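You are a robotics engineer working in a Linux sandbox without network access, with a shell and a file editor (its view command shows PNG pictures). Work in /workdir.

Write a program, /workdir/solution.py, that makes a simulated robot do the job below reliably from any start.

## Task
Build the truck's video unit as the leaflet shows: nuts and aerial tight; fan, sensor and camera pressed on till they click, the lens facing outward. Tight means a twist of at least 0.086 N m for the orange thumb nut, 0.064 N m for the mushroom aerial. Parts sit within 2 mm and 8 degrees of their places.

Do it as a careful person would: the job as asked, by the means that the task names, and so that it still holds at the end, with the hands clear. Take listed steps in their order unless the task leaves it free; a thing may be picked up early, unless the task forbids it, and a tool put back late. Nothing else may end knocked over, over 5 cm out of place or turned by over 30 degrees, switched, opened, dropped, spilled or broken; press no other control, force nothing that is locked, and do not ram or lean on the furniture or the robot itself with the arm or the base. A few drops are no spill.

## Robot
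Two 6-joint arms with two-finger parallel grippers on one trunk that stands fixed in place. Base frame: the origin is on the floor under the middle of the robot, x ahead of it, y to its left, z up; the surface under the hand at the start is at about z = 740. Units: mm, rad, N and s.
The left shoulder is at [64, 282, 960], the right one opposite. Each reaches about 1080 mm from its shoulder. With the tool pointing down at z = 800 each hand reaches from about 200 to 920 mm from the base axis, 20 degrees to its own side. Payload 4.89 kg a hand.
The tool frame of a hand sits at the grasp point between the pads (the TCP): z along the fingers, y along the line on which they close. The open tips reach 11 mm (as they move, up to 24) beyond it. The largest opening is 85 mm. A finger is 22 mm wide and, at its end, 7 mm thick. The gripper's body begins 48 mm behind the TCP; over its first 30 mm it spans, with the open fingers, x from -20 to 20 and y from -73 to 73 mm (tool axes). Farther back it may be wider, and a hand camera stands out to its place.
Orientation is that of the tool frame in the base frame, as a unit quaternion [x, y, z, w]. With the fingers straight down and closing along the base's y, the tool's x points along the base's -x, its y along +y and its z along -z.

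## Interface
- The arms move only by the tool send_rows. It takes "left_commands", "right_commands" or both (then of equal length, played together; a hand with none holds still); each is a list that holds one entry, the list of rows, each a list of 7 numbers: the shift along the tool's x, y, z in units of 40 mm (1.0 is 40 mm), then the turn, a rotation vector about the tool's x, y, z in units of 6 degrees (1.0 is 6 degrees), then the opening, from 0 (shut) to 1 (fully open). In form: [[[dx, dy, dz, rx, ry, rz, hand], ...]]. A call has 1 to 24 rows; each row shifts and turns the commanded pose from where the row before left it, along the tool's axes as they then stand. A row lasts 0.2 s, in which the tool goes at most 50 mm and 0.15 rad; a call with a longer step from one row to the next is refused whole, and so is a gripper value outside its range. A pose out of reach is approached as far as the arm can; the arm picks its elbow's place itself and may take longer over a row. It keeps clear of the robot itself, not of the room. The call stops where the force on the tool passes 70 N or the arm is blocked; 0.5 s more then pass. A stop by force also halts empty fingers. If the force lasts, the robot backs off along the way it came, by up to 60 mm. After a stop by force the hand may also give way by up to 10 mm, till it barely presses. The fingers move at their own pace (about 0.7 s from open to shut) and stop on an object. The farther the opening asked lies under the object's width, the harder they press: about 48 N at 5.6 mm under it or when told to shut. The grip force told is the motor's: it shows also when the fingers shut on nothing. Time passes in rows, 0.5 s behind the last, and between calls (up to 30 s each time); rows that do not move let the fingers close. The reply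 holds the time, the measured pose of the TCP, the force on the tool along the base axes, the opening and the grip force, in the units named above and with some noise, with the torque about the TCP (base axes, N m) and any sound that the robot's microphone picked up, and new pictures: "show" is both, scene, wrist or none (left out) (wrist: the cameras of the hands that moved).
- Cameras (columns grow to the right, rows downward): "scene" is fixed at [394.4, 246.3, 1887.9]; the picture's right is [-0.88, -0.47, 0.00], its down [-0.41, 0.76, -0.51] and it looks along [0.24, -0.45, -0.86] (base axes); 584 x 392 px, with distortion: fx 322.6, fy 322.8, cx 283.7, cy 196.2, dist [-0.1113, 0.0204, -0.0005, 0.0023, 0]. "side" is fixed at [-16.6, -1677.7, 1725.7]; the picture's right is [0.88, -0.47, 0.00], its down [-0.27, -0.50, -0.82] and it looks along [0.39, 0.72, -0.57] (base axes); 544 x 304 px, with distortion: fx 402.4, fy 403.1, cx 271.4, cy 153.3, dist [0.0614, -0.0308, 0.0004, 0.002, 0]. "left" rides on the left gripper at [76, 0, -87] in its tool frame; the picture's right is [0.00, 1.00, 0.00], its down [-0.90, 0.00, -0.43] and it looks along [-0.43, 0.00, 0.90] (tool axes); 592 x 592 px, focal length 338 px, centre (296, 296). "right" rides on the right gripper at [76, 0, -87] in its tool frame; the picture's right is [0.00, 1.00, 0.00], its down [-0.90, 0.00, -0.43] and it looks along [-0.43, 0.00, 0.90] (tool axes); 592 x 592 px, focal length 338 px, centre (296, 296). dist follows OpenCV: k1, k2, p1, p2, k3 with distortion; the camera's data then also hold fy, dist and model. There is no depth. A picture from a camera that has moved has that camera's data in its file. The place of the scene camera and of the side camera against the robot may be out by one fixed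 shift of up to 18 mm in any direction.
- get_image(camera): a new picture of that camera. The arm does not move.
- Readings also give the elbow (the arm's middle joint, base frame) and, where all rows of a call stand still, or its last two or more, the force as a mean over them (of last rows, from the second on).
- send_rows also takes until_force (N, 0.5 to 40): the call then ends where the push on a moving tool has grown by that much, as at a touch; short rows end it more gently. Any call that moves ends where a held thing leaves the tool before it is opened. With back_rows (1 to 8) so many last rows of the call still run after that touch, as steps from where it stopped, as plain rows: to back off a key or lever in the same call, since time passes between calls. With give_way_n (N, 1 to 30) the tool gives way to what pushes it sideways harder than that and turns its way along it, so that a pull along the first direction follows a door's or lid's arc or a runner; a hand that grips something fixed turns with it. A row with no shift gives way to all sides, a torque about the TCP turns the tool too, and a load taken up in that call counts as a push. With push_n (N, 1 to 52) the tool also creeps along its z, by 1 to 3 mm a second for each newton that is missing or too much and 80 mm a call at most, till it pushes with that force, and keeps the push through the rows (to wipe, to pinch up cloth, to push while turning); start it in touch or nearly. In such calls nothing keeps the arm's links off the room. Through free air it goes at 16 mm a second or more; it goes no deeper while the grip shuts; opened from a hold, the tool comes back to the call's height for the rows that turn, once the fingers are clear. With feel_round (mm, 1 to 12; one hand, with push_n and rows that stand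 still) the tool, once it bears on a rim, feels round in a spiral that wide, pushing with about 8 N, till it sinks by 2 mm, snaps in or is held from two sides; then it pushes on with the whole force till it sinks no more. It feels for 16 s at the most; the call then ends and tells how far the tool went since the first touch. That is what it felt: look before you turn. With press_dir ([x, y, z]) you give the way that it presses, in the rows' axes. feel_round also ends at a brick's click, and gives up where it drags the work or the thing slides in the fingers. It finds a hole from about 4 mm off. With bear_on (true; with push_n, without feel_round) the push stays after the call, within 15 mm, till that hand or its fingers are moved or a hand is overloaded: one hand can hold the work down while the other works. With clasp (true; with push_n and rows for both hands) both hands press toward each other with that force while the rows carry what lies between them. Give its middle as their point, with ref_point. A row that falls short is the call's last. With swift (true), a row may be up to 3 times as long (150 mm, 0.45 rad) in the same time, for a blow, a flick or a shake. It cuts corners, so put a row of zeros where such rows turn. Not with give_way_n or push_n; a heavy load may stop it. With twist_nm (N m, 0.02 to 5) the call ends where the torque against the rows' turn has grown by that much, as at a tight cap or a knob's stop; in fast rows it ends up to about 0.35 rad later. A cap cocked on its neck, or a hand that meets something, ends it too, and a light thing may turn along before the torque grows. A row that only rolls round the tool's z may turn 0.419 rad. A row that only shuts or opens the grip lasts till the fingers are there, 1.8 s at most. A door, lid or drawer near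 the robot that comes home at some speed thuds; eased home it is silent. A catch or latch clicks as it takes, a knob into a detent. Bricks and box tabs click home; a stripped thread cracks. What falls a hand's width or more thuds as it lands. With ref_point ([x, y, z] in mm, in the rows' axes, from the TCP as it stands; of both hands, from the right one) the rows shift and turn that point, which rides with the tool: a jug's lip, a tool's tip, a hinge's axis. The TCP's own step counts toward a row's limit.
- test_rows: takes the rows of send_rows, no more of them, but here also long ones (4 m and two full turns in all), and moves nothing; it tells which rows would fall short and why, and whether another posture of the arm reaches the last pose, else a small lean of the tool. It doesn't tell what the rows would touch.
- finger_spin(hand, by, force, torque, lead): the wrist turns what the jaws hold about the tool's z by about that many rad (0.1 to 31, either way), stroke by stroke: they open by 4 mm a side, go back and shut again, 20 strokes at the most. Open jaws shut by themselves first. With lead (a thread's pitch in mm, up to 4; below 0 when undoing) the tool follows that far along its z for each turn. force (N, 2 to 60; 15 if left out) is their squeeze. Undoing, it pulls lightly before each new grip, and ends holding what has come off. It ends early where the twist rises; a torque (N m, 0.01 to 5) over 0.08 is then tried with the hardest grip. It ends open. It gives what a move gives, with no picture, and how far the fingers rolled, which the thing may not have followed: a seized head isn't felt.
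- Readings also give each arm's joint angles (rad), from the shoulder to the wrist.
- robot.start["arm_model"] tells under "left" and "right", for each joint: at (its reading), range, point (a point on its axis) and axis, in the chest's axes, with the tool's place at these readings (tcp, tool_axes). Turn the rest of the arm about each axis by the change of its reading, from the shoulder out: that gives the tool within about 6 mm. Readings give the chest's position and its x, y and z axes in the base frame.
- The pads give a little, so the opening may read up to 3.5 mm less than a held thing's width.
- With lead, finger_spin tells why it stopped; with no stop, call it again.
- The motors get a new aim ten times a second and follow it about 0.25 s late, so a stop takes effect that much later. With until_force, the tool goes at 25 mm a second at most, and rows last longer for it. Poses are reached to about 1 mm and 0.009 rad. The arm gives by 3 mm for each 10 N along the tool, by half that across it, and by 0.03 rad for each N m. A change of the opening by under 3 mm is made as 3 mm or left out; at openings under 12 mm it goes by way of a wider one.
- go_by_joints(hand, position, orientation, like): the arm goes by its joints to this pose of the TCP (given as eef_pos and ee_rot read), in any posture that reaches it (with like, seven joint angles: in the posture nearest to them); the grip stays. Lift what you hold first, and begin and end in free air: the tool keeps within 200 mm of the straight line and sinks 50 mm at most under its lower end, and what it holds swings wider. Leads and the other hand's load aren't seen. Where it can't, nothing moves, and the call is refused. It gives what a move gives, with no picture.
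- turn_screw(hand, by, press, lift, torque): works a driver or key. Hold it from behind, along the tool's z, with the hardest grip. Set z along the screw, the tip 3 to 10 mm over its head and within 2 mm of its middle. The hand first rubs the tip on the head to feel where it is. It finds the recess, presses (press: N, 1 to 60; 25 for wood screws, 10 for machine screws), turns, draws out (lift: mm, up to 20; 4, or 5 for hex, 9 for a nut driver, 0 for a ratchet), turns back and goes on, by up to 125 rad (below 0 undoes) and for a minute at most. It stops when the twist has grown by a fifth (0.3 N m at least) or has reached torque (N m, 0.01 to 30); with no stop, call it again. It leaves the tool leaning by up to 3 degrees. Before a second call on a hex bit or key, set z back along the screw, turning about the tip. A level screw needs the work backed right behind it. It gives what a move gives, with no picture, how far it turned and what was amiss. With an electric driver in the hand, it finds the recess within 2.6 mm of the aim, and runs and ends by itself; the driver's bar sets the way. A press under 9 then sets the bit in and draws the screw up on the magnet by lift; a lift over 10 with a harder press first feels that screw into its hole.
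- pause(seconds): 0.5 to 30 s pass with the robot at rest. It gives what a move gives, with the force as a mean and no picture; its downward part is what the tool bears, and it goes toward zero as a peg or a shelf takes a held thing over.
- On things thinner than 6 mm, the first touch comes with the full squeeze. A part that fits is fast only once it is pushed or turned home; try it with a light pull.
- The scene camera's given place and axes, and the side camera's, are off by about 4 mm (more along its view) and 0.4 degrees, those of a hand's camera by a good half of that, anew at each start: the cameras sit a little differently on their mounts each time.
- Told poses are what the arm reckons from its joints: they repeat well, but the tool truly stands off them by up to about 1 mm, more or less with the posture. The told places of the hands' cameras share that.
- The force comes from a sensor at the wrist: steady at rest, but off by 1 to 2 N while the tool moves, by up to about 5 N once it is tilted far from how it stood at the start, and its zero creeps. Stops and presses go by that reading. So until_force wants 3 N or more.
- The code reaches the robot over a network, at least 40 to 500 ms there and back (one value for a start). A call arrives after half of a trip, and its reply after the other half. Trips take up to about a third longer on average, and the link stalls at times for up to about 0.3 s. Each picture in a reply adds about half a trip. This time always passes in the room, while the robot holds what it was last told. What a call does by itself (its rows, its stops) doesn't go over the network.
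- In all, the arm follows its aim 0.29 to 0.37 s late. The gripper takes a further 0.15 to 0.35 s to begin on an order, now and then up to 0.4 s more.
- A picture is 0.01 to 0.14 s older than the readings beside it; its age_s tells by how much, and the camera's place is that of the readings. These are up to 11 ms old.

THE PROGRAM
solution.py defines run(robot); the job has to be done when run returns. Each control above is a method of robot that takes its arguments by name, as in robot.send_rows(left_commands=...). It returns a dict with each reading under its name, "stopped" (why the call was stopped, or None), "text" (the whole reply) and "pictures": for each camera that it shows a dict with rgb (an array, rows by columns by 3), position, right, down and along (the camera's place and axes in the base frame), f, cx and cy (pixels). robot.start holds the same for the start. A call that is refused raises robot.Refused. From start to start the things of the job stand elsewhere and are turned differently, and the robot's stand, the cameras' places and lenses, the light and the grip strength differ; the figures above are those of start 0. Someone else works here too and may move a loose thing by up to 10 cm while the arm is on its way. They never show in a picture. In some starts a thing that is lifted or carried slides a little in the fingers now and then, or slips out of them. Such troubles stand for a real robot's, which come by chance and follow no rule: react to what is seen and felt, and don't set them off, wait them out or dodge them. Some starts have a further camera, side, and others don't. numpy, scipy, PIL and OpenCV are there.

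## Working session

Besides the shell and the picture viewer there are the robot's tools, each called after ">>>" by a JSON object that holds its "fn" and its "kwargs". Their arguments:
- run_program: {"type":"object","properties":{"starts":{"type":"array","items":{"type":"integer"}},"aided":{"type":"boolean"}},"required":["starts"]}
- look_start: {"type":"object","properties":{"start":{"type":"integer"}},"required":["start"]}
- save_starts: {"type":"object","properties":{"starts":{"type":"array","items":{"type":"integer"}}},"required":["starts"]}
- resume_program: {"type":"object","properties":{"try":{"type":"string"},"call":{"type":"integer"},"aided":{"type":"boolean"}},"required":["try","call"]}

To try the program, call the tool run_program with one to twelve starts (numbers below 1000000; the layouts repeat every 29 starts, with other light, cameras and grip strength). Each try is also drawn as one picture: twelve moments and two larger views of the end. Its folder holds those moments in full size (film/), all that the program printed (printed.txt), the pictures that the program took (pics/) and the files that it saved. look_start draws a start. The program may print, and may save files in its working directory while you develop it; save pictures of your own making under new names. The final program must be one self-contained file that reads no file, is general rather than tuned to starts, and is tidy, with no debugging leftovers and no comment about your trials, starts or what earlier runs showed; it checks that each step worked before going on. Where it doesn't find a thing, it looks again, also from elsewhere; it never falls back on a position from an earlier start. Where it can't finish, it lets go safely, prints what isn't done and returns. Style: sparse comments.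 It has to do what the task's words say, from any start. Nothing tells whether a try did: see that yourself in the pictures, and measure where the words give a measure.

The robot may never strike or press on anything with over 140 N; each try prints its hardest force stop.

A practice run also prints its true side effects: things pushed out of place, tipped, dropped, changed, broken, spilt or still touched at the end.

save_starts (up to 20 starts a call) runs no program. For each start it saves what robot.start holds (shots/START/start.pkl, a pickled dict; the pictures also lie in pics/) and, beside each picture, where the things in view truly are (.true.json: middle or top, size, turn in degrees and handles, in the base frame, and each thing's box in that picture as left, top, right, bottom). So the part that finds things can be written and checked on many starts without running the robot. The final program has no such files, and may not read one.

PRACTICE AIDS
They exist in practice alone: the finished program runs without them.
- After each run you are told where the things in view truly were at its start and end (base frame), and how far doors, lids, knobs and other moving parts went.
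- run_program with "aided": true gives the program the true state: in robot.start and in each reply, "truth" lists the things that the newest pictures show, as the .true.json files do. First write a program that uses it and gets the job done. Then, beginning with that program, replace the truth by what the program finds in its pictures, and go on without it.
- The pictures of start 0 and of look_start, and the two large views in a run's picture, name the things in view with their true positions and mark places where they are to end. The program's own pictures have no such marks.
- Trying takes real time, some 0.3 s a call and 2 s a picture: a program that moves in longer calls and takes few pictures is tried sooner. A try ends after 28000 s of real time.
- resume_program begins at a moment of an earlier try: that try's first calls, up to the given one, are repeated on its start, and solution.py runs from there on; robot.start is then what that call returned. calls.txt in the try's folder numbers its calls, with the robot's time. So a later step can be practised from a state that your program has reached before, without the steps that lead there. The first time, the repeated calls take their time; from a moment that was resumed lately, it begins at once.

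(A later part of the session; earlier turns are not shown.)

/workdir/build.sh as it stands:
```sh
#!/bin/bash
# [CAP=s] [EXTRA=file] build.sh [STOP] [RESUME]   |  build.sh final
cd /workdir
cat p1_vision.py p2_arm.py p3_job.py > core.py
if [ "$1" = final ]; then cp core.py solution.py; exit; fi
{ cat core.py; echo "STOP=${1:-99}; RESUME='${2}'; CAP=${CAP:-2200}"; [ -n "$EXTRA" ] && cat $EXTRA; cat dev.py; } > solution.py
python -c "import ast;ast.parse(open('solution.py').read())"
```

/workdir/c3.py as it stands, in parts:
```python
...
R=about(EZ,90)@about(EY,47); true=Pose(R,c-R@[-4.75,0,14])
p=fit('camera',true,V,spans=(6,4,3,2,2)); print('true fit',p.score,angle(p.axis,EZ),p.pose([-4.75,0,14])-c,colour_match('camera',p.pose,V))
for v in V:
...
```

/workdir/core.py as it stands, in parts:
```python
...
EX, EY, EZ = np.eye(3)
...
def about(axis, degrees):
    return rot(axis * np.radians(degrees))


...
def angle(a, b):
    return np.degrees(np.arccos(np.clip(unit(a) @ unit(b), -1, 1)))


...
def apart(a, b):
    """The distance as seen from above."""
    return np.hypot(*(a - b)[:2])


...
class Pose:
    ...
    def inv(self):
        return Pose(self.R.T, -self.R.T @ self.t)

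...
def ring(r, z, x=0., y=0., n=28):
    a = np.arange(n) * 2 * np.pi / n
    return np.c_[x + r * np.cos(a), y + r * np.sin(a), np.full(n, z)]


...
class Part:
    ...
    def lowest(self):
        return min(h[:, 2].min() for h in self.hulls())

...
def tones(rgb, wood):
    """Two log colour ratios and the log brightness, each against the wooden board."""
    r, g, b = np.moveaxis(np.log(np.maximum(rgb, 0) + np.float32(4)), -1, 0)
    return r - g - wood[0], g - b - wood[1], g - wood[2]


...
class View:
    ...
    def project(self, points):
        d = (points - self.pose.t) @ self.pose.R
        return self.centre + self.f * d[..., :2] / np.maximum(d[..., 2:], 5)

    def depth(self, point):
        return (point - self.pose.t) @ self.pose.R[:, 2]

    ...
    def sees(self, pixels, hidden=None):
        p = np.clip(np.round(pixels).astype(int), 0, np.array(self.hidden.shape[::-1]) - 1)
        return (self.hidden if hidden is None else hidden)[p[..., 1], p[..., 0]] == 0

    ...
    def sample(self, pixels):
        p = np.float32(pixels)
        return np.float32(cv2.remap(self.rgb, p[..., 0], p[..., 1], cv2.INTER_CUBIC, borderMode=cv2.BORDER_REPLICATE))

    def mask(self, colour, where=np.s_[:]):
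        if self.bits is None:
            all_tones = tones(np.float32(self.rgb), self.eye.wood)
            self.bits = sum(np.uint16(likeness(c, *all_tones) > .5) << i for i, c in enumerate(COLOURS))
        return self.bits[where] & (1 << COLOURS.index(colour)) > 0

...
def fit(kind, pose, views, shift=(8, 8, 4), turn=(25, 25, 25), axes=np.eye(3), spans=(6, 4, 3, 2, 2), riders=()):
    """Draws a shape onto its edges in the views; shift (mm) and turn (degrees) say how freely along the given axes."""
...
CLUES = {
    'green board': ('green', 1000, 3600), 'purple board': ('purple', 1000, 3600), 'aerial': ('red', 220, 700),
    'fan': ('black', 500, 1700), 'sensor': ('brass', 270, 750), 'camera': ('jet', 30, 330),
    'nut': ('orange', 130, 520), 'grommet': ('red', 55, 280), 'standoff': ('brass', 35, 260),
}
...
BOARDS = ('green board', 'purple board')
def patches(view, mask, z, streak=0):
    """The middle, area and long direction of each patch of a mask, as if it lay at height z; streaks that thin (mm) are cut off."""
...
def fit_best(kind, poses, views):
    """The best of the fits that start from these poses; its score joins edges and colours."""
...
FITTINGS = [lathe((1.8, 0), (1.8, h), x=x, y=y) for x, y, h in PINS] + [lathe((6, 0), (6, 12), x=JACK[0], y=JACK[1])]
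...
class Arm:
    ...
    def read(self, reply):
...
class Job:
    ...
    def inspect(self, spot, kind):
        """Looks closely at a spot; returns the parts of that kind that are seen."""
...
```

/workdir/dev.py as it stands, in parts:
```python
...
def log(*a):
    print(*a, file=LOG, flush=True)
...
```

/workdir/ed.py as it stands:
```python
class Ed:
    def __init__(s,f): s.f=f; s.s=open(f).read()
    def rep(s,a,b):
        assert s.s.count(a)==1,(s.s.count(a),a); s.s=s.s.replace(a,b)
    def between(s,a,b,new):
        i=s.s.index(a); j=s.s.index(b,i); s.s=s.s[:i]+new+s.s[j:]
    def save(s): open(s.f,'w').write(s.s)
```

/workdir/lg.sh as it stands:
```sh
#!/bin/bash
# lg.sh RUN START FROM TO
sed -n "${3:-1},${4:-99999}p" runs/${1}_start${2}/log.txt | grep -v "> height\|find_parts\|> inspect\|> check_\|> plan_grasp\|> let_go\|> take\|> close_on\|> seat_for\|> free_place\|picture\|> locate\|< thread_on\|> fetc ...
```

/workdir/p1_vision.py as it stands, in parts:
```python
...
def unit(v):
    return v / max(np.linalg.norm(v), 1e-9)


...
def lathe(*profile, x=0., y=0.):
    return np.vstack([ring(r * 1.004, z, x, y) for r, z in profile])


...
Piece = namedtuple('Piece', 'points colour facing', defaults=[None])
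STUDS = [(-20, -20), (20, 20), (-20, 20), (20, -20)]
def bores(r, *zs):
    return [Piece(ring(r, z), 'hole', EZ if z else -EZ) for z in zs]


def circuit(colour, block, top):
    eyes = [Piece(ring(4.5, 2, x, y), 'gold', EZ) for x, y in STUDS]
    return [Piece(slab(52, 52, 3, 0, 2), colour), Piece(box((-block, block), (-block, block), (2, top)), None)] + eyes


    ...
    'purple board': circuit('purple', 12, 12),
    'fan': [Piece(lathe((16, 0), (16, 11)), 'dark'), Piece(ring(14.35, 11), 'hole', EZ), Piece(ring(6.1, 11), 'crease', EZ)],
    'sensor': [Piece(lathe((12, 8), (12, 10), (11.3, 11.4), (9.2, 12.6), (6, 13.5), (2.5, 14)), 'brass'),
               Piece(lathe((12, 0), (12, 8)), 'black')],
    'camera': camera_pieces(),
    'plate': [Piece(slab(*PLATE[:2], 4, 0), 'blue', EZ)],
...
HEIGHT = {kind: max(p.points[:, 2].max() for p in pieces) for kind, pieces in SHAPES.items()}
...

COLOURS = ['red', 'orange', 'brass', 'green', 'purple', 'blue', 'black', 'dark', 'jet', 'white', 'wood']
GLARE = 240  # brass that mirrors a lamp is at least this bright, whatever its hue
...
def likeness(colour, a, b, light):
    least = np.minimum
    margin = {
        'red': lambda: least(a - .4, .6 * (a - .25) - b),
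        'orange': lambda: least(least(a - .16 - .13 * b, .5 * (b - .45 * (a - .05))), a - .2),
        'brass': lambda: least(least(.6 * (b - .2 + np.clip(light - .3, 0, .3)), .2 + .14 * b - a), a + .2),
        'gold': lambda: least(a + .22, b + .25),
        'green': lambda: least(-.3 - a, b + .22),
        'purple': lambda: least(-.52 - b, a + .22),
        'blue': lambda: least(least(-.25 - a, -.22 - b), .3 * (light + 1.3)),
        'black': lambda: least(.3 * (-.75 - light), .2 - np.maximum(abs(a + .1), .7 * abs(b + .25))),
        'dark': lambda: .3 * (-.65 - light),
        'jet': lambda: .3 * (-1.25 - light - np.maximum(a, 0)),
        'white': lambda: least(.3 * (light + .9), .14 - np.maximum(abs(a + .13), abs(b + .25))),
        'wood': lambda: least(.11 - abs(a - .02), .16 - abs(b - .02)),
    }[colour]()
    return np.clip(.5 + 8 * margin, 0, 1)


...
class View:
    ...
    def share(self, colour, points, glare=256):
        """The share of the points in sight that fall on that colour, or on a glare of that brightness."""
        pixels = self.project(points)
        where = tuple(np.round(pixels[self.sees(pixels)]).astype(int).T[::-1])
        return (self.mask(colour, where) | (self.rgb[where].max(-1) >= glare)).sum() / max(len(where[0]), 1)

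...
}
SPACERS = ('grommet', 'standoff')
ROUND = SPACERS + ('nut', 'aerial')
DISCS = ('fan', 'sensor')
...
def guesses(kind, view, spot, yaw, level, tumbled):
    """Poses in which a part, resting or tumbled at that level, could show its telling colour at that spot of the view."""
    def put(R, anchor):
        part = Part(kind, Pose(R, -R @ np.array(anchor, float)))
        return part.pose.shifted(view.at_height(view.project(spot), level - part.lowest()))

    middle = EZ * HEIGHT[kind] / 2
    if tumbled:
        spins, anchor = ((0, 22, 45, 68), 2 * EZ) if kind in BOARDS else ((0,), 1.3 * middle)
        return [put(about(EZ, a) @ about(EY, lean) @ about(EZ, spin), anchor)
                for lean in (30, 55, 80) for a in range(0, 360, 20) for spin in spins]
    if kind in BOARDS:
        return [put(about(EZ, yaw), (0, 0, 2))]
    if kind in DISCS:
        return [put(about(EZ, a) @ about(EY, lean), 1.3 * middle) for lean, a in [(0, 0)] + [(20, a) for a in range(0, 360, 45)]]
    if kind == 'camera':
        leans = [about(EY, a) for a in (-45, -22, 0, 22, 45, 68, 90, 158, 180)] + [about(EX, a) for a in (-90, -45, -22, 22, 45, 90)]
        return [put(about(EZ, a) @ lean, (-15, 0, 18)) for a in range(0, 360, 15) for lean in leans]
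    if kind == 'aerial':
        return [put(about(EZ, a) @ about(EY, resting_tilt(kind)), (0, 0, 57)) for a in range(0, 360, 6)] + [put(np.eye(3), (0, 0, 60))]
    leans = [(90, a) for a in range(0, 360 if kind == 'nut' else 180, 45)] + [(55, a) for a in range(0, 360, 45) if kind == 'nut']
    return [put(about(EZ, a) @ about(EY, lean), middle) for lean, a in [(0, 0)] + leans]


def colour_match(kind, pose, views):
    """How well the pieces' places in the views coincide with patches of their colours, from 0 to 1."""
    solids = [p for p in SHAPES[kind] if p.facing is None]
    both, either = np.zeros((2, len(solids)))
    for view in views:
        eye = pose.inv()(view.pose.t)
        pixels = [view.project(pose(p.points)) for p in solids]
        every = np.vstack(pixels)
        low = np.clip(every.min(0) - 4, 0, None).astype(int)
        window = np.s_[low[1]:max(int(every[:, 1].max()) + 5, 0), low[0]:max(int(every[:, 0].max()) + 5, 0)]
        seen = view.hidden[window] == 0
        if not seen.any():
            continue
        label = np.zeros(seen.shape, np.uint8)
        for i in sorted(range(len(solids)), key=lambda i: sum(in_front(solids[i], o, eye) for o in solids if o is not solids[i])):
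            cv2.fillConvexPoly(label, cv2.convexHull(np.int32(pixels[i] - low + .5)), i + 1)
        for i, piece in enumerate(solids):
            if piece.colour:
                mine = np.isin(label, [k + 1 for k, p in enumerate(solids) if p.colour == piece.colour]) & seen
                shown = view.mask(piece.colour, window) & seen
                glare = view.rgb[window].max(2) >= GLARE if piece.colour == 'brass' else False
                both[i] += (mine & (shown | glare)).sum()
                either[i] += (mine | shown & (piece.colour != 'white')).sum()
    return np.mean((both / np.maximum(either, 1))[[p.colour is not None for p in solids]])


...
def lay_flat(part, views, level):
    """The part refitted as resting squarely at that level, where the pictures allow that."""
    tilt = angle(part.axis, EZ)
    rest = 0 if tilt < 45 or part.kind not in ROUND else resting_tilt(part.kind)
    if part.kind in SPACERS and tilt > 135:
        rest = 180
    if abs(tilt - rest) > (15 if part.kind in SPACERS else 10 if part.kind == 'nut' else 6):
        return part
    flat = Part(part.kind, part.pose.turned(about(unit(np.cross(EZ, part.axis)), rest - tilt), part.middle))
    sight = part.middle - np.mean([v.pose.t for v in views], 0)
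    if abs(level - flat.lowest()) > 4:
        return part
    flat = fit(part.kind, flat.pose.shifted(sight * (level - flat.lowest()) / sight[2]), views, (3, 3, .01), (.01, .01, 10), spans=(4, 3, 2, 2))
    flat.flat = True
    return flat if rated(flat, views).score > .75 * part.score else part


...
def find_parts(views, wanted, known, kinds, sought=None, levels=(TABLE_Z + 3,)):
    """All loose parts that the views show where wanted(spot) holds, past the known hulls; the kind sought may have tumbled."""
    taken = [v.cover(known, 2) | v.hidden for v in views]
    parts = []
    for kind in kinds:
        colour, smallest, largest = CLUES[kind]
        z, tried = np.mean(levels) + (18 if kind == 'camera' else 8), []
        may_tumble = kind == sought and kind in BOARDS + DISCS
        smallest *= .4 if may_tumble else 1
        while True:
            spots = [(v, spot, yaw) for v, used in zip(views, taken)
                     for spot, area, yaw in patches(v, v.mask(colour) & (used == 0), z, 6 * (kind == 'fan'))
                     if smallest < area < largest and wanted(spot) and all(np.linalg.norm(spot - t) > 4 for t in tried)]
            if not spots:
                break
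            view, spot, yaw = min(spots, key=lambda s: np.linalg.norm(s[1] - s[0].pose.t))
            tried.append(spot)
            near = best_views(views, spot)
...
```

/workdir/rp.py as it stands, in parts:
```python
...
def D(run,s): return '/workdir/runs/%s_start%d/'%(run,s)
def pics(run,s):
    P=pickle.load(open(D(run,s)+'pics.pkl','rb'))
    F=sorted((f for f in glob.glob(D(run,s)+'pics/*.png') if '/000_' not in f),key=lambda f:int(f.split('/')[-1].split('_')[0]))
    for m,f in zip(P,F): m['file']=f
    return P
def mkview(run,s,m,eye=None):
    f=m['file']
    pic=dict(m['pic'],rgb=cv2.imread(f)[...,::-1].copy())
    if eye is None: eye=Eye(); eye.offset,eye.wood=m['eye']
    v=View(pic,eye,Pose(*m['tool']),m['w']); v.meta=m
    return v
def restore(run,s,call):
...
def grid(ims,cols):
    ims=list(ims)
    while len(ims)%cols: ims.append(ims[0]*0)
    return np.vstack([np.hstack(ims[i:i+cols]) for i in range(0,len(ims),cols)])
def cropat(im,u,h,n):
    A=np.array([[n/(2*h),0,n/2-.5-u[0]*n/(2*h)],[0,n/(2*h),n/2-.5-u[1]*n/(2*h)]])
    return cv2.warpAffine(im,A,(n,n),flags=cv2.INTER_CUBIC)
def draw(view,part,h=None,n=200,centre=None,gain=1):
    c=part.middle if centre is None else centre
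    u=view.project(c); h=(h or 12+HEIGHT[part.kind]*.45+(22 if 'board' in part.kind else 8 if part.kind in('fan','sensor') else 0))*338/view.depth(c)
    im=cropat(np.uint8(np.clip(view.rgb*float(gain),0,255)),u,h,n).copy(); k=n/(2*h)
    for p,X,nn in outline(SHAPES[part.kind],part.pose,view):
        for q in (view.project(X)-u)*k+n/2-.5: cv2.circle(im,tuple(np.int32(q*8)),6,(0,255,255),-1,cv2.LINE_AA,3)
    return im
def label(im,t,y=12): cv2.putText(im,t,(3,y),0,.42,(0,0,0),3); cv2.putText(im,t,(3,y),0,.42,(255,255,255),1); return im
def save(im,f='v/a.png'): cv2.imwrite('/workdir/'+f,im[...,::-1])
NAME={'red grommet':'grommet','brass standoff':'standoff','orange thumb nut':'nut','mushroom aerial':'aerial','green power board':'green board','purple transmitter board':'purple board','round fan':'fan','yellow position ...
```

View /workdir/v/a.png

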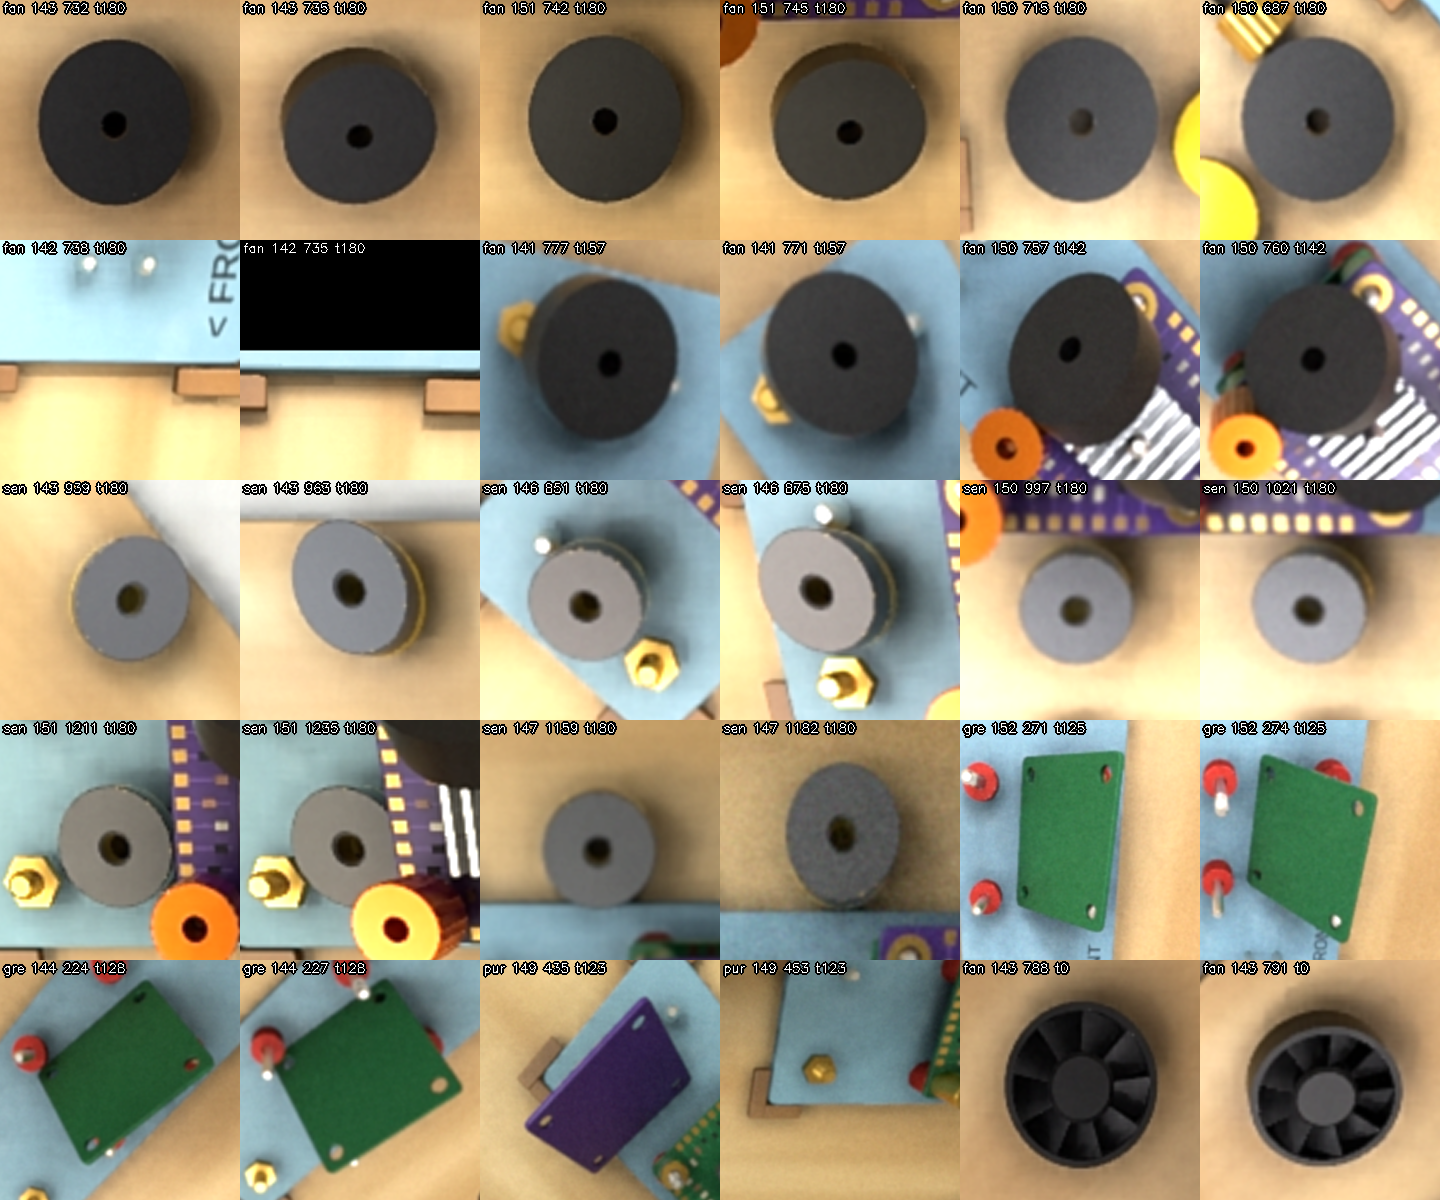

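```bash
cd /workdir && cat > ts.py <<'EOF'
# offline test set: close view pairs on a sought board/disc/camera, with truth; runs Job.inspect on them
from rp import *
import sys,time
from multiprocessing import Pool
def cases(run,s,kinds,per=2):
    P=pics(run,s); L=open(D(run,s)+'log.txt').read().split('\n'); out=[]; cur=None; seen={}
    at={m['n']:m for m in P}
    for l in L:
        t=l.strip()
        g=re.match(r'> inspect \[\[(.*?)\], (.*)\]',t)
        if g: cur=[np.array(g[1].split(),float),g[2],[]]
        g=re.match(r'#(\d+) picture',t)
        if g and cur and int(g[1]) in at:
            cur[2].append(at[int(g[1])])
            if len(cur[2])==2:
                spot,kind,ms=cur; cur=None
                T=[t for m in ms for t in m['truth'] or [] if NAME.get(t['name'])==kind]
                if kind in kinds and T and apart(np.array(T[0]['centre']),spot)<60:
                    key=(kind,tuple(np.round(np.array(T[0]['centre'])/4)),T[0]['tilt']//10); seen[key]=seen.get(key,0)+1
                    if seen[key]<=per: out.append((run,s,spot,kind,ms,T[0]))
    return out
def setup(c):
    run,s,spot,kind,ms,t=c
    job=restore(run,s,ms[0]['n']); job.mount=Pose(*ms[0]['mount']); job.placed=[Part(k,Pose(R,x)) for k,R,x in ms[0]['placed']]
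    job.loose=[p for p in job.loose if p.kind!=kind]; V=[mkview(run,s,m) for m in ms]; job.close_views=lambda spot:V
    return job,V
def one(c):
    run,s,spot,kind,ms,t=c; job,V=setup(c); t0=time.time()
    found=job.inspect(spot,kind); ctr=np.array(t['centre'])
    p=min(found,key=lambda p:apart(p.middle,ctr),default=None)
    ok=p is not None and apart(p.middle,ctr)<(5 if kind in BOARDS+('camera',) else 3) and abs(angle(p.axis,EZ)-t['tilt'])<10
    txt='%s %s %s %d rel%s tilt %d -> %s %s %.1fs'%('ok ' if ok else 'BAD',kind[:3],s,ms[0]['n'],job.mount.inv()(ctr).round().astype(int),t['tilt'],
        p and '%s t%d s%.2f'%((p.middle-ctr).round(1),angle(p.axis,EZ),p.score),'+%d'%(len(found)-1) if len(found)>1 else '',time.time()-t0)
    im=None
    if not ok:
        q=p or Part(kind,Pose(np.eye(3),ctr-[0,0,500]))
        im=[label(draw(v,q,h=42 if kind in BOARDS else 28,centre=ctr,gain=1.4) if p else cropat(v.rgb,v.project(ctr),35*338/v.depth(ctr),200).copy(),'%s %d %d t%d'%(kind[:3],s,ms[0]['n'],t['tilt'])) for v in V]
    return ok,kind,t['tilt'],txt,im,p and p.score,len(found)
def load(runs,kinds,per=2):
    return [c for run in runs for d in sorted(glob.glob(f'runs/{run}_start*')) for c in cases(run,int(d.split('start')[1]),kinds,per)]
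if __name__=='__main__':
    kinds=[k for k in CLUES if k.split()[0] in sys.argv[2].split(',')]
    C=load(sys.argv[1].split(','),kinds)
    with Pool(2) as pool: R=pool.map(one,C,4)
    for k in kinds:
        for lo,hi in ((0,25),(25,70),(70,110),(110,170),(170,181)):
            r=[x for x in R if x[1]==k and lo<=x[2]<hi]
            if r: print(k,lo,hi,'ok %d/%d'%(sum(x[0] for x in r),len(r)),'scores',np.percentile([x[5] for x in r if x[0]] or [0],[0,20,50,100]).round(2),'extra',sum(x[6]>1 for x in r))
    bad=[x for x in R if not x[0]]
    if 'v' in sys.argv[3:]: print('\n'.join(x[3] for x in bad[:40]))
    if bad: save(grid([i for x in bad[:24] for i in x[4]],8))
EOF
time python ts.py 025 fan,sensor,green,purple,camera; W=170 ./lg.sh 025 145 1 99999 | grep -n -B14 -A2 "slipped" | cut -c1-190
```

```text
green board 0 25 ok 34/34 scores [0.34 0.41 0.46 0.58] extra 0
green board 25 70 ok 10/10 scores [0.33 0.34 0.43 0.5 ] extra 0
green board 110 170 ok 0/2 scores [0. 0. 0. 0.] extra 0
green board 170 181 ok 0/6 scores [0. 0. 0. 0.] extra 0
purple board 0 25 ok 28/28 scores [0.33 0.36 0.41 0.54] extra 0
purple board 25 70 ok 13/17 scores [0.2  0.29 0.35 0.48] extra 0
purple board 110 170 ok 0/3 scores [0. 0. 0. 0.] extra 0
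purple board 170 181 ok 0/4 scores [0. 0. 0. 0.] extra 0
fan 0 25 ok 13/13 scores [0.33 0.43 0.47 0.53] extra 1
fan 110 170 ok 0/14 scores [0. 0. 0. 0.] extra 0
fan 170 181 ok 0/22 scores [0. 0. 0. 0.] extra 0
sensor 0 25 ok 23/23 scores [0.27 0.3  0.37 0.48] extra 0
sensor 70 110 ok 2/2 scores [0.33 0.33 0.34 0.34] extra 0
sensor 170 181 ok 0/7 scores [0. 0. 0. 0.] extra 0
camera 0 25 ok 11/15 scores [0.33 0.37 0.4  0.46] extra 0
camera 70 110 ok 5/8 scores [0.29 0.37 0.41 0.44] extra 0
camera 110 170 ok 0/1 scores [0. 0. 0. 0.] extra 0
camera 170 181 ok 1/1 scores [0.38 0.38 0.38 0.38] extra 0
504-< note [<purple board 714.2 21.4 775.1 ax[-0.07 -0.84 0.54] s0.19 low749.9>]
505-< inspect [<purple board 714.2 21.4 775.1 ax[-0.07 -0.84 0.54] s0.19 low749.9>]
506-< locate <purple board 714.2 21.4 775.1 ax[-0.07 -0.84 0.54] s0.19 low749.9> truth [711.0, 17.0, 778.0] tilt 55 yaw -94.0
507-< plan_grasp G(P(713.4 9.9 773.5|z[ 0.01 0.14 -0.99] h-94) w52 cost16.7 risk0.0)
508-#394 t543.3 right=17 -> [712.4, 4.2, 831.2] F[-0.3, 0.3, 0.3] w59.0 
509-#395 t544.2 right=1 -> [712.4, 4.2, 821.2] F[0.2, 0.0, 0.5] w59.0 
510-#396 t545.2 right=1 -> [712.6, 2.8, 821.1] F[0.0, 0.6, -0.2] w59.0 
511-#397 t549.4 right=17 until_force=4 -> [713.2, 10.3, 772.5] F[-0.2, 0.6, 0.7] w59.0 
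512-#398 t551.5 right=1 -> [713.2, 10.3, 772.6] F[-0.1, 0.2, 0.8] w51.8 
513-< close_on <purple board -11.4 -0.0 -0.8 ax[ 0.75 0. -0.66] s0.00 low-17.8>
514-> put_aside []
515-< free_place P(720.0 -92.7 753.1|z[-0. 0. 1.] h-60)
516-> set_down [P(720.0 -92.7 753.1|z[-0. 0. 1.] h-60)]
517-#399 t552.8 right=3 -> [713.2, 10.4, 830.6] F[0.0, -0.2, -0.5] w35.6 stopped in row 3 (right hand): the held thing left the tool SYNC
518:!!! TROUBLE the part slipped out of the fingers
519-> recover []
520-#400 t554.3 right=1 -> [713.4, 10.4, 830.7] F[0.0, -0.2, -0.4] w42.8 
real	2m36.833s
user	5m10.282s
sys	0m0.769s
```

```bash
cd /workdir && python ts.py 025 purple,camera v | cut -c1-120
```

```text
purple board 0 25 ok 28/28 scores [0.33 0.36 0.41 0.54] extra 0
purple board 25 70 ok 13/17 scores [0.2  0.29 0.35 0.48] extra 0
purple board 110 170 ok 0/3 scores [0. 0. 0. 0.] extra 0
purple board 170 181 ok 0/4 scores [0. 0. 0. 0.] extra 0
camera 0 25 ok 11/15 scores [0.33 0.37 0.4  0.46] extra 0
camera 70 110 ok 5/8 scores [0.29 0.37 0.41 0.44] extra 0
camera 110 170 ok 0/1 scores [0. 0. 0. 0.] extra 0
camera 170 181 ok 1/1 scores [0.38 0.38 0.38 0.38] extra 0
BAD cam 142 1019 rel[-53 -52   7] tilt 90 -> [-0.5 -5.1  0.9] t90 s0.42  2.3s
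BAD cam 142 1037 rel[-136  -29    9] tilt 0 -> [-3.7 -4.1  0.4] t0 s0.31  1.5s
BAD pur 143 447 rel[-41   8  24] tilt 42 -> None  2.3s
BAD pur 143 488 rel[-45  -9  25] tilt 48 -> [-0.1 -5.4 -2.9] t52 s0.27  1.9s
BAD pur 143 494 rel[-45  -9  25] tilt 48 -> None  3.4s
BAD pur 145 390 rel[39 -2 28] tilt 55 -> [ 3.2  4.4 -2.9] t57 s0.19  0.8s
BAD pur 145 410 rel[80  0  9] tilt 135 -> [-1.9 -9.   9.3] t46 s0.26  0.4s
BAD pur 145 428 rel[80  0  9] tilt 135 -> [-2.2 -8.8 10. ] t46 s0.22  0.4s
BAD pur 145 468 rel[-123   68    4] tilt 180 -> None  1.6s
BAD pur 145 486 rel[-123   68    4] tilt 180 -> None  2.2s
BAD cam 146 735 rel[-169   93    9] tilt 0 -> [-6.2 -0.9  0.3] t0 s0.41  1.4s
BAD cam 146 774 rel[-137   49    9] tilt 0 -> [-5.   2.9  0.3] t0 s0.40  1.5s
BAD cam 147 1006 rel[-44   2  16] tilt 152 -> [2.6 3.5 2.9] t28 s0.34  10.3s
BAD cam 147 1061 rel[-138  -20    9] tilt 0 -> [ 5.6 -2.5  0.1] t0 s0.34  2.2s
BAD cam 148 818 rel[ 31 -54   7] tilt 90 -> [-5.4 -3.6 -0.8] t89 s0.43  2.3s
BAD pur 149 435 rel[61 16 17] tilt 123 -> [ 1.1 12.7  7.6] t57 s0.19  1.3s
BAD pur 149 453 rel[150 -29   5] tilt 180 -> None  0.9s
BAD pur 149 510 rel[150 -29   5] tilt 180 -> None  0.9s
BAD cam 151 1131 rel[-42  -3  14] tilt 90 -> None  3.7s
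```

View /workdir/v/a.png

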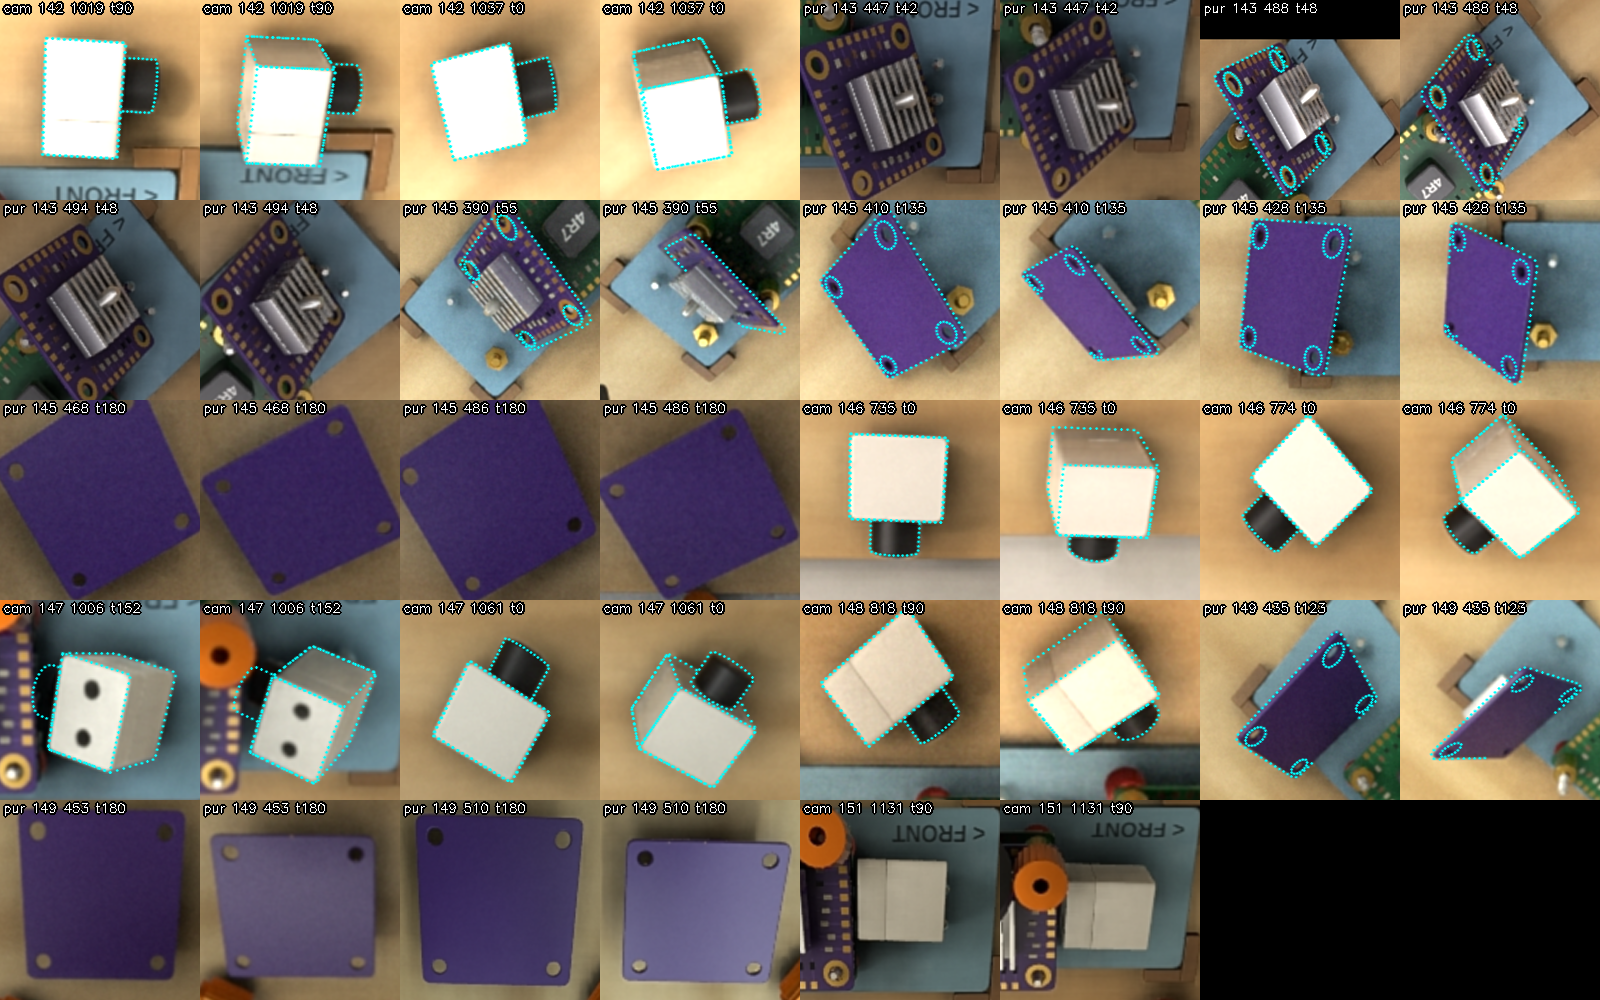

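```bash
cd /workdir && cat > a4.py <<'EOF'
from ts import *
def f(c):
    run,s,spot,kind,ms,t=c; V=[mkview(run,s,m) for m in ms]; ctr=np.array(t['centre']); out=[]
    if kind=='fan':
        p=fit_best('fan',[Pose(about(EZ,a)@about(EY,l),ctr-about(EZ,a)@about(EY,l)@EZ*5.5) for l,a in [(0,0)]+[(25,a) for a in range(0,360,45)]],V)
        for v in V:
            def L(r): return np.log(v.sample(v.project(p.pose(ring(r,11,n=36)))[None])[0].mean(1)+4)
            if v.sees(v.project(p.pose(ring(11,11)))).all(): out.append((kind,t['tilt'],s,v.meta['n'],L(4.3).mean()-L(10.5).mean(),abs(L(10.5)-np.roll(L(10.5),2)).mean(),L(4.3).mean()-L(1).mean(),p.score))
    elif t['tilt']>170:
        for v in V:
            px=v.project(ctr+ring(7,7,n=12))
            if v.sees(px).all():
                a,b,l=tones(v.sample(px[None])[0],v.eye.wood); h=tones(v.sample(v.project(ctr+ring(1,7,n=6))[None])[0],v.eye.wood)
                out.append((kind,t['tilt'],s,v.meta['n'],np.median(a),np.median(b),np.median(l),np.median(h[2])))
    return out
C=load(['019','020','021','023','025'],['fan','sensor'],1)
with Pool(2) as pool: R=sum(pool.map(f,C,4),[])
for lo,hi in ((0,40),(130,181)):
    A=np.array([r[4:] for r in R if r[0]=='fan' and lo<=r[1]<hi]); print('fan',lo,len(A)); print(np.percentile(A,[0,5,25,50,75,95,100],axis=0).T)
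for r in R:
    if r[0]=='sensor': print(r[2:4],np.array(r[4:]))
EOF
python a4.py
```

```text
fan 0 108
[[ 0.25  0.46  0.55  0.63  0.71  1.11  1.29]
 [ 0.42  0.59  0.69  0.77  0.89  1.04  1.24]
 [-0.04 -0.02 -0.01  0.    0.01  0.02  0.05]
 [ 0.32  0.34  0.4   0.47  0.51  0.55  0.6 ]]
fan 130 53
[[-0.38 -0.35 -0.31 -0.07 -0.    0.01  0.02]
 [ 0.02  0.02  0.02  0.02  0.03  0.05  0.09]
 [-0.39 -0.32 -0.16  0.93  1.54  1.86  2.14]
 [ 0.12  0.13  0.2   0.23  0.27  0.3   0.33]]
(146, 851) [-0.16 -0.34 -0.3  -1.75]
(146, 854) [-0.16 -0.34 -0.27 -1.92]
(147, 1156) [-0.18 -0.34 -0.36 -1.19]
(147, 1159) [-0.18 -0.34 -0.49 -2.13]
(150, 997) [-0.16 -0.32 -0.42 -1.38]
(150, 1000) [-0.15 -0.32 -0.47 -1.96]
(151, 1211) [-0.17 -0.33 -0.43 -1.97]
(151, 1214) [-0.17 -0.33 -0.39 -2.53]
```

```bash
cd /workdir && cat > e1.py <<'EOF'
from ed import *
e=Ed('p1_vision.py')
e.rep("""    eyes = [Piece(ring(4.5, 2, x, y), 'gold', EZ) for x, y in STUDS]
""","""    eyes = [Piece(ring(4.5, 2, x, y), 'gold', EZ) for x, y in STUDS] + [Piece(ring(2.3, 0, x, y), 'crease', -EZ) for x, y in STUDS]
""")
e.rep("""Piece(ring(6.1, 11), 'crease', EZ)],
""","""Piece(ring(6.1, 11), 'crease', EZ),
            Piece(ring(2.5, 0), 'crease', -EZ)],
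""")
e.rep("""               Piece(lathe((12, 0), (12, 8)), 'black')],
""","""               Piece(lathe((12, 0), (12, 8)), 'grey')] + bores(2.8, 0),
""")
e.rep("""'black', 'dark', 'jet', 'white', 'wood']""","""'black', 'grey', 'dark', 'jet', 'white', 'wood']""")
e.rep("""        'dark': lambda""","""        'grey': lambda: least(.3 * (-.15 - light), .15 - np.maximum(abs(a + .13), .7 * abs(b + .3))),
        'dark': lambda""")
e.rep("""        spins, anchor = ((0, 22, 45, 68), 2 * EZ) if kind in BOARDS else ((0,), 1.3 * middle)
        return [put(about(EZ, a) @ about(EY, lean) @ about(EZ, spin), anchor)
                for lean in (30, 55, 80) for a in range(0, 360, 20) for spin in spins]
""","""        spins, anchor = ((0, 22, 45, 68), EZ) if kind in BOARDS else ((0,), middle)
        turns = [(lean, a) for lean in (20, 40, 60, 80, 100, 120, 140, 160) for a in range(0, 360, 20)] + [(180, 0)]
        return [put(about(EZ, a) @ about(EY, lean) @ about(EZ, spin), anchor) for lean, a in turns for spin in spins]
""")
e.rep('''def colour_match(kind, pose, views):
''','''def wrong_face(kind, pose, view):
    """Whether a close view shows the plain underside of a board or the fan where the pose has its top, or the reverse."""
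    eye = pose.inv()(view.pose.t)
    spots = pose(ring(4, 1) if kind in BOARDS else ring(10.5, HEIGHT[kind] * (eye[2] > 0), n=36))
    pixels = view.project(spots)
    if kind not in BOARDS + ('fan',) or np.linalg.norm(eye) > 250 or abs(unit(eye)[2]) < .4 or not view.sees(pixels).all():
        return False
    shade = np.log(view.sample(pixels[None])[0].mean(1).clip(0) + 4)
    plain = view.share(CLUES[kind][0], spots) > .6 if kind in BOARDS else np.median(abs(shade - np.roll(shade, 2))) < .15
    return plain == (eye[2] > 0)


def colour_match(kind, pose, views):
''')
e.rep("""    return np.mean((both / np.maximum(either, 1))[[p.colour is not None for p in solids]])
""","""    match = np.mean((both / np.maximum(either, 1))[[p.colour is not None for p in solids]])
    return match * .4 ** sum(wrong_face(kind, pose, view) for view in views)
""")
e.rep("""    if part.kind in SPACERS and tilt > 135:
""","""    if part.kind in SPACERS + DISCS and tilt > 135:
""")
e.rep("""    for kind in kinds:
        colour, smallest, largest = CLUES[kind]
""","""    for kind, (colour, smallest, largest) in [(kind, CLUES[kind]) for kind in kinds] + [('sensor', SENSOR_BASE)] * (sought == 'sensor'):
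""")
e.rep("""        smallest *= .4 if may_tumble else 1
""","""        smallest *= .35 if may_tumble else 1
""")
e.rep("""SPACERS = ('grommet', 'standoff')
""","""SENSOR_BASE = ('grey', 600, 800)
SPACERS = ('grommet', 'standoff')
""")
e.save()
EOF
python e1.py && ./build.sh 99 && time python ts.py 025 fan,sensor,green,purple v | cut -c1-120
```

```text
green board 0 25 ok 34/34 scores [0.34 0.41 0.46 0.58] extra 0
green board 25 70 ok 10/10 scores [0.33 0.34 0.43 0.5 ] extra 0
green board 110 170 ok 2/2 scores [0.45 0.46 0.48 0.51] extra 0
green board 170 181 ok 6/6 scores [0.44 0.44 0.46 0.5 ] extra 0
purple board 0 25 ok 28/28 scores [0.33 0.36 0.41 0.54] extra 0
purple board 25 70 ok 13/17 scores [0.32 0.37 0.4  0.48] extra 0
purple board 110 170 ok 3/3 scores [0.33 0.37 0.43 0.47] extra 0
purple board 170 181 ok 4/4 scores [0.45 0.48 0.51 0.53] extra 0
fan 0 25 ok 13/13 scores [0.33 0.43 0.47 0.53] extra 1
fan 110 170 ok 13/14 scores [0.25 0.32 0.37 0.47] extra 0
fan 170 181 ok 22/22 scores [0.25 0.4  0.48 0.61] extra 0
sensor 0 25 ok 23/23 scores [0.26 0.3  0.35 0.42] extra 1
sensor 70 110 ok 2/2 scores [0.44 0.44 0.44 0.44] extra 0
sensor 170 181 ok 7/7 scores [0.23 0.24 0.24 0.29] extra 0
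BAD fan 141 911 rel[-3 -4 53] tilt 157 -> None  4.0s
BAD pur 142 460 rel[-46 -22  27] tilt 49 -> [-1.3 -5.1 -4.9] t54 s0.23  3.5s
BAD pur 143 447 rel[-41   8  24] tilt 42 -> [ 24.  -18.8   2.3] t95 s0.20  5.9s
BAD pur 143 494 rel[-45  -9  25] tilt 48 -> None  6.7s
BAD pur 145 384 rel[39 -2 28] tilt 55 -> None  2.9s
real	2m50.417s
user	5m36.981s
sys	0m0.685s
```

View /workdir/v/a.png

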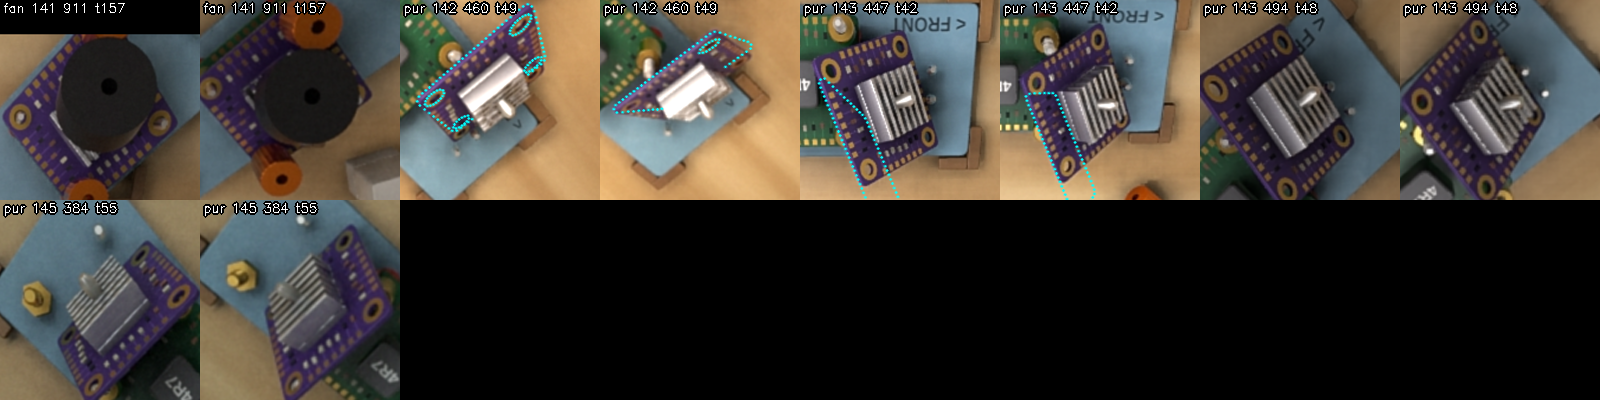

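```bash
cd /workdir && cat > a4.py <<'EOF'
from ts import *
ims=[]
for s,n in ((142,460),(143,447),(143,494),(145,384)):
    c=[c for c in cases('025',s,['purple board']) if c[4][0]['n']==n][0]; job,V=setup(c); t=c[5]; ctr=np.array(t['centre']); kind='purple board'
    G=[Pose(R,ctr-R@EZ*8) for R in [about(EZ,a)@about(EY,t['tilt'])@about(EZ,b) for a in range(0,360,10) for b in range(0,90,15)]]
    ps=sorted((fit(kind,g,V,(8,8,6),spans=(7,5,3,2,2)) for g in G),key=lambda p:-p.score); p=ps[0]
    print(s,n,'true fit',(p.middle-ctr).round(1),'edge %.2f col %.2f'%(p.score,colour_match(kind,p.pose,V)),[wrong_face(kind,p.pose,v) for v in V],[round(v.share('purple',p.pose(ring(4,1))),2) for v in V],'low',p.lowest()-job.mount.t[2])
    known=[job.mount(FITTINGS[-1])]
    for v in V:
        m=v.mask('purple')&(v.hidden==0)
        print('   ',[((v.project(sp)-v.project(p.pose(EZ))).round().tolist(),int(a)) for sp,a,y in patches(v,m,job.mount.t[2]+27) if a>150])
        ims+=[draw(v,p,h=45),cropat(np.dstack([m*255]*3).astype(np.uint8),v.project(p.middle),45*338/v.depth(p.middle),200)]
save(grid(ims,8))
EOF
python a4.py
```

```text
142 460 true fit [-0.  -3.7 -3.6] edge 0.41 col 0.55 [np.False_, False] [np.float64(0.0), np.float64(0.0)] low -0.568004467093715
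    [([1.0, -6.0], 1167)]
    [([-14.0, -2.0], 697)]
143 447 true fit [ 2.  -3.9 -1.8] edge 0.59 col 0.59 [np.False_, np.False_] [np.float64(0.0), np.float64(0.0)] low 0.4954220253985113
    [([-4.0, 2.0], 1860)]
    [([-1.0, 5.0], 1570)]
143 494 true fit [ 0.3 -4.2 -1.6] edge 0.57 col 0.59 [np.False_, np.False_] [np.float64(0.0), np.float64(0.0)] low 0.29950011564926626
    [([-3.0, 6.0], 1735)]
    [([-0.0, 7.0], 1664)]
145 384 true fit [-0.2  3.9 -2.9] edge 0.50 col 0.65 [np.False_, np.False_] [np.float64(0.0), np.float64(0.0)] low -0.17960000763480366
    [([2.0, 7.0], 1219)]
    [([-2.0, 7.0], 1410)]
```

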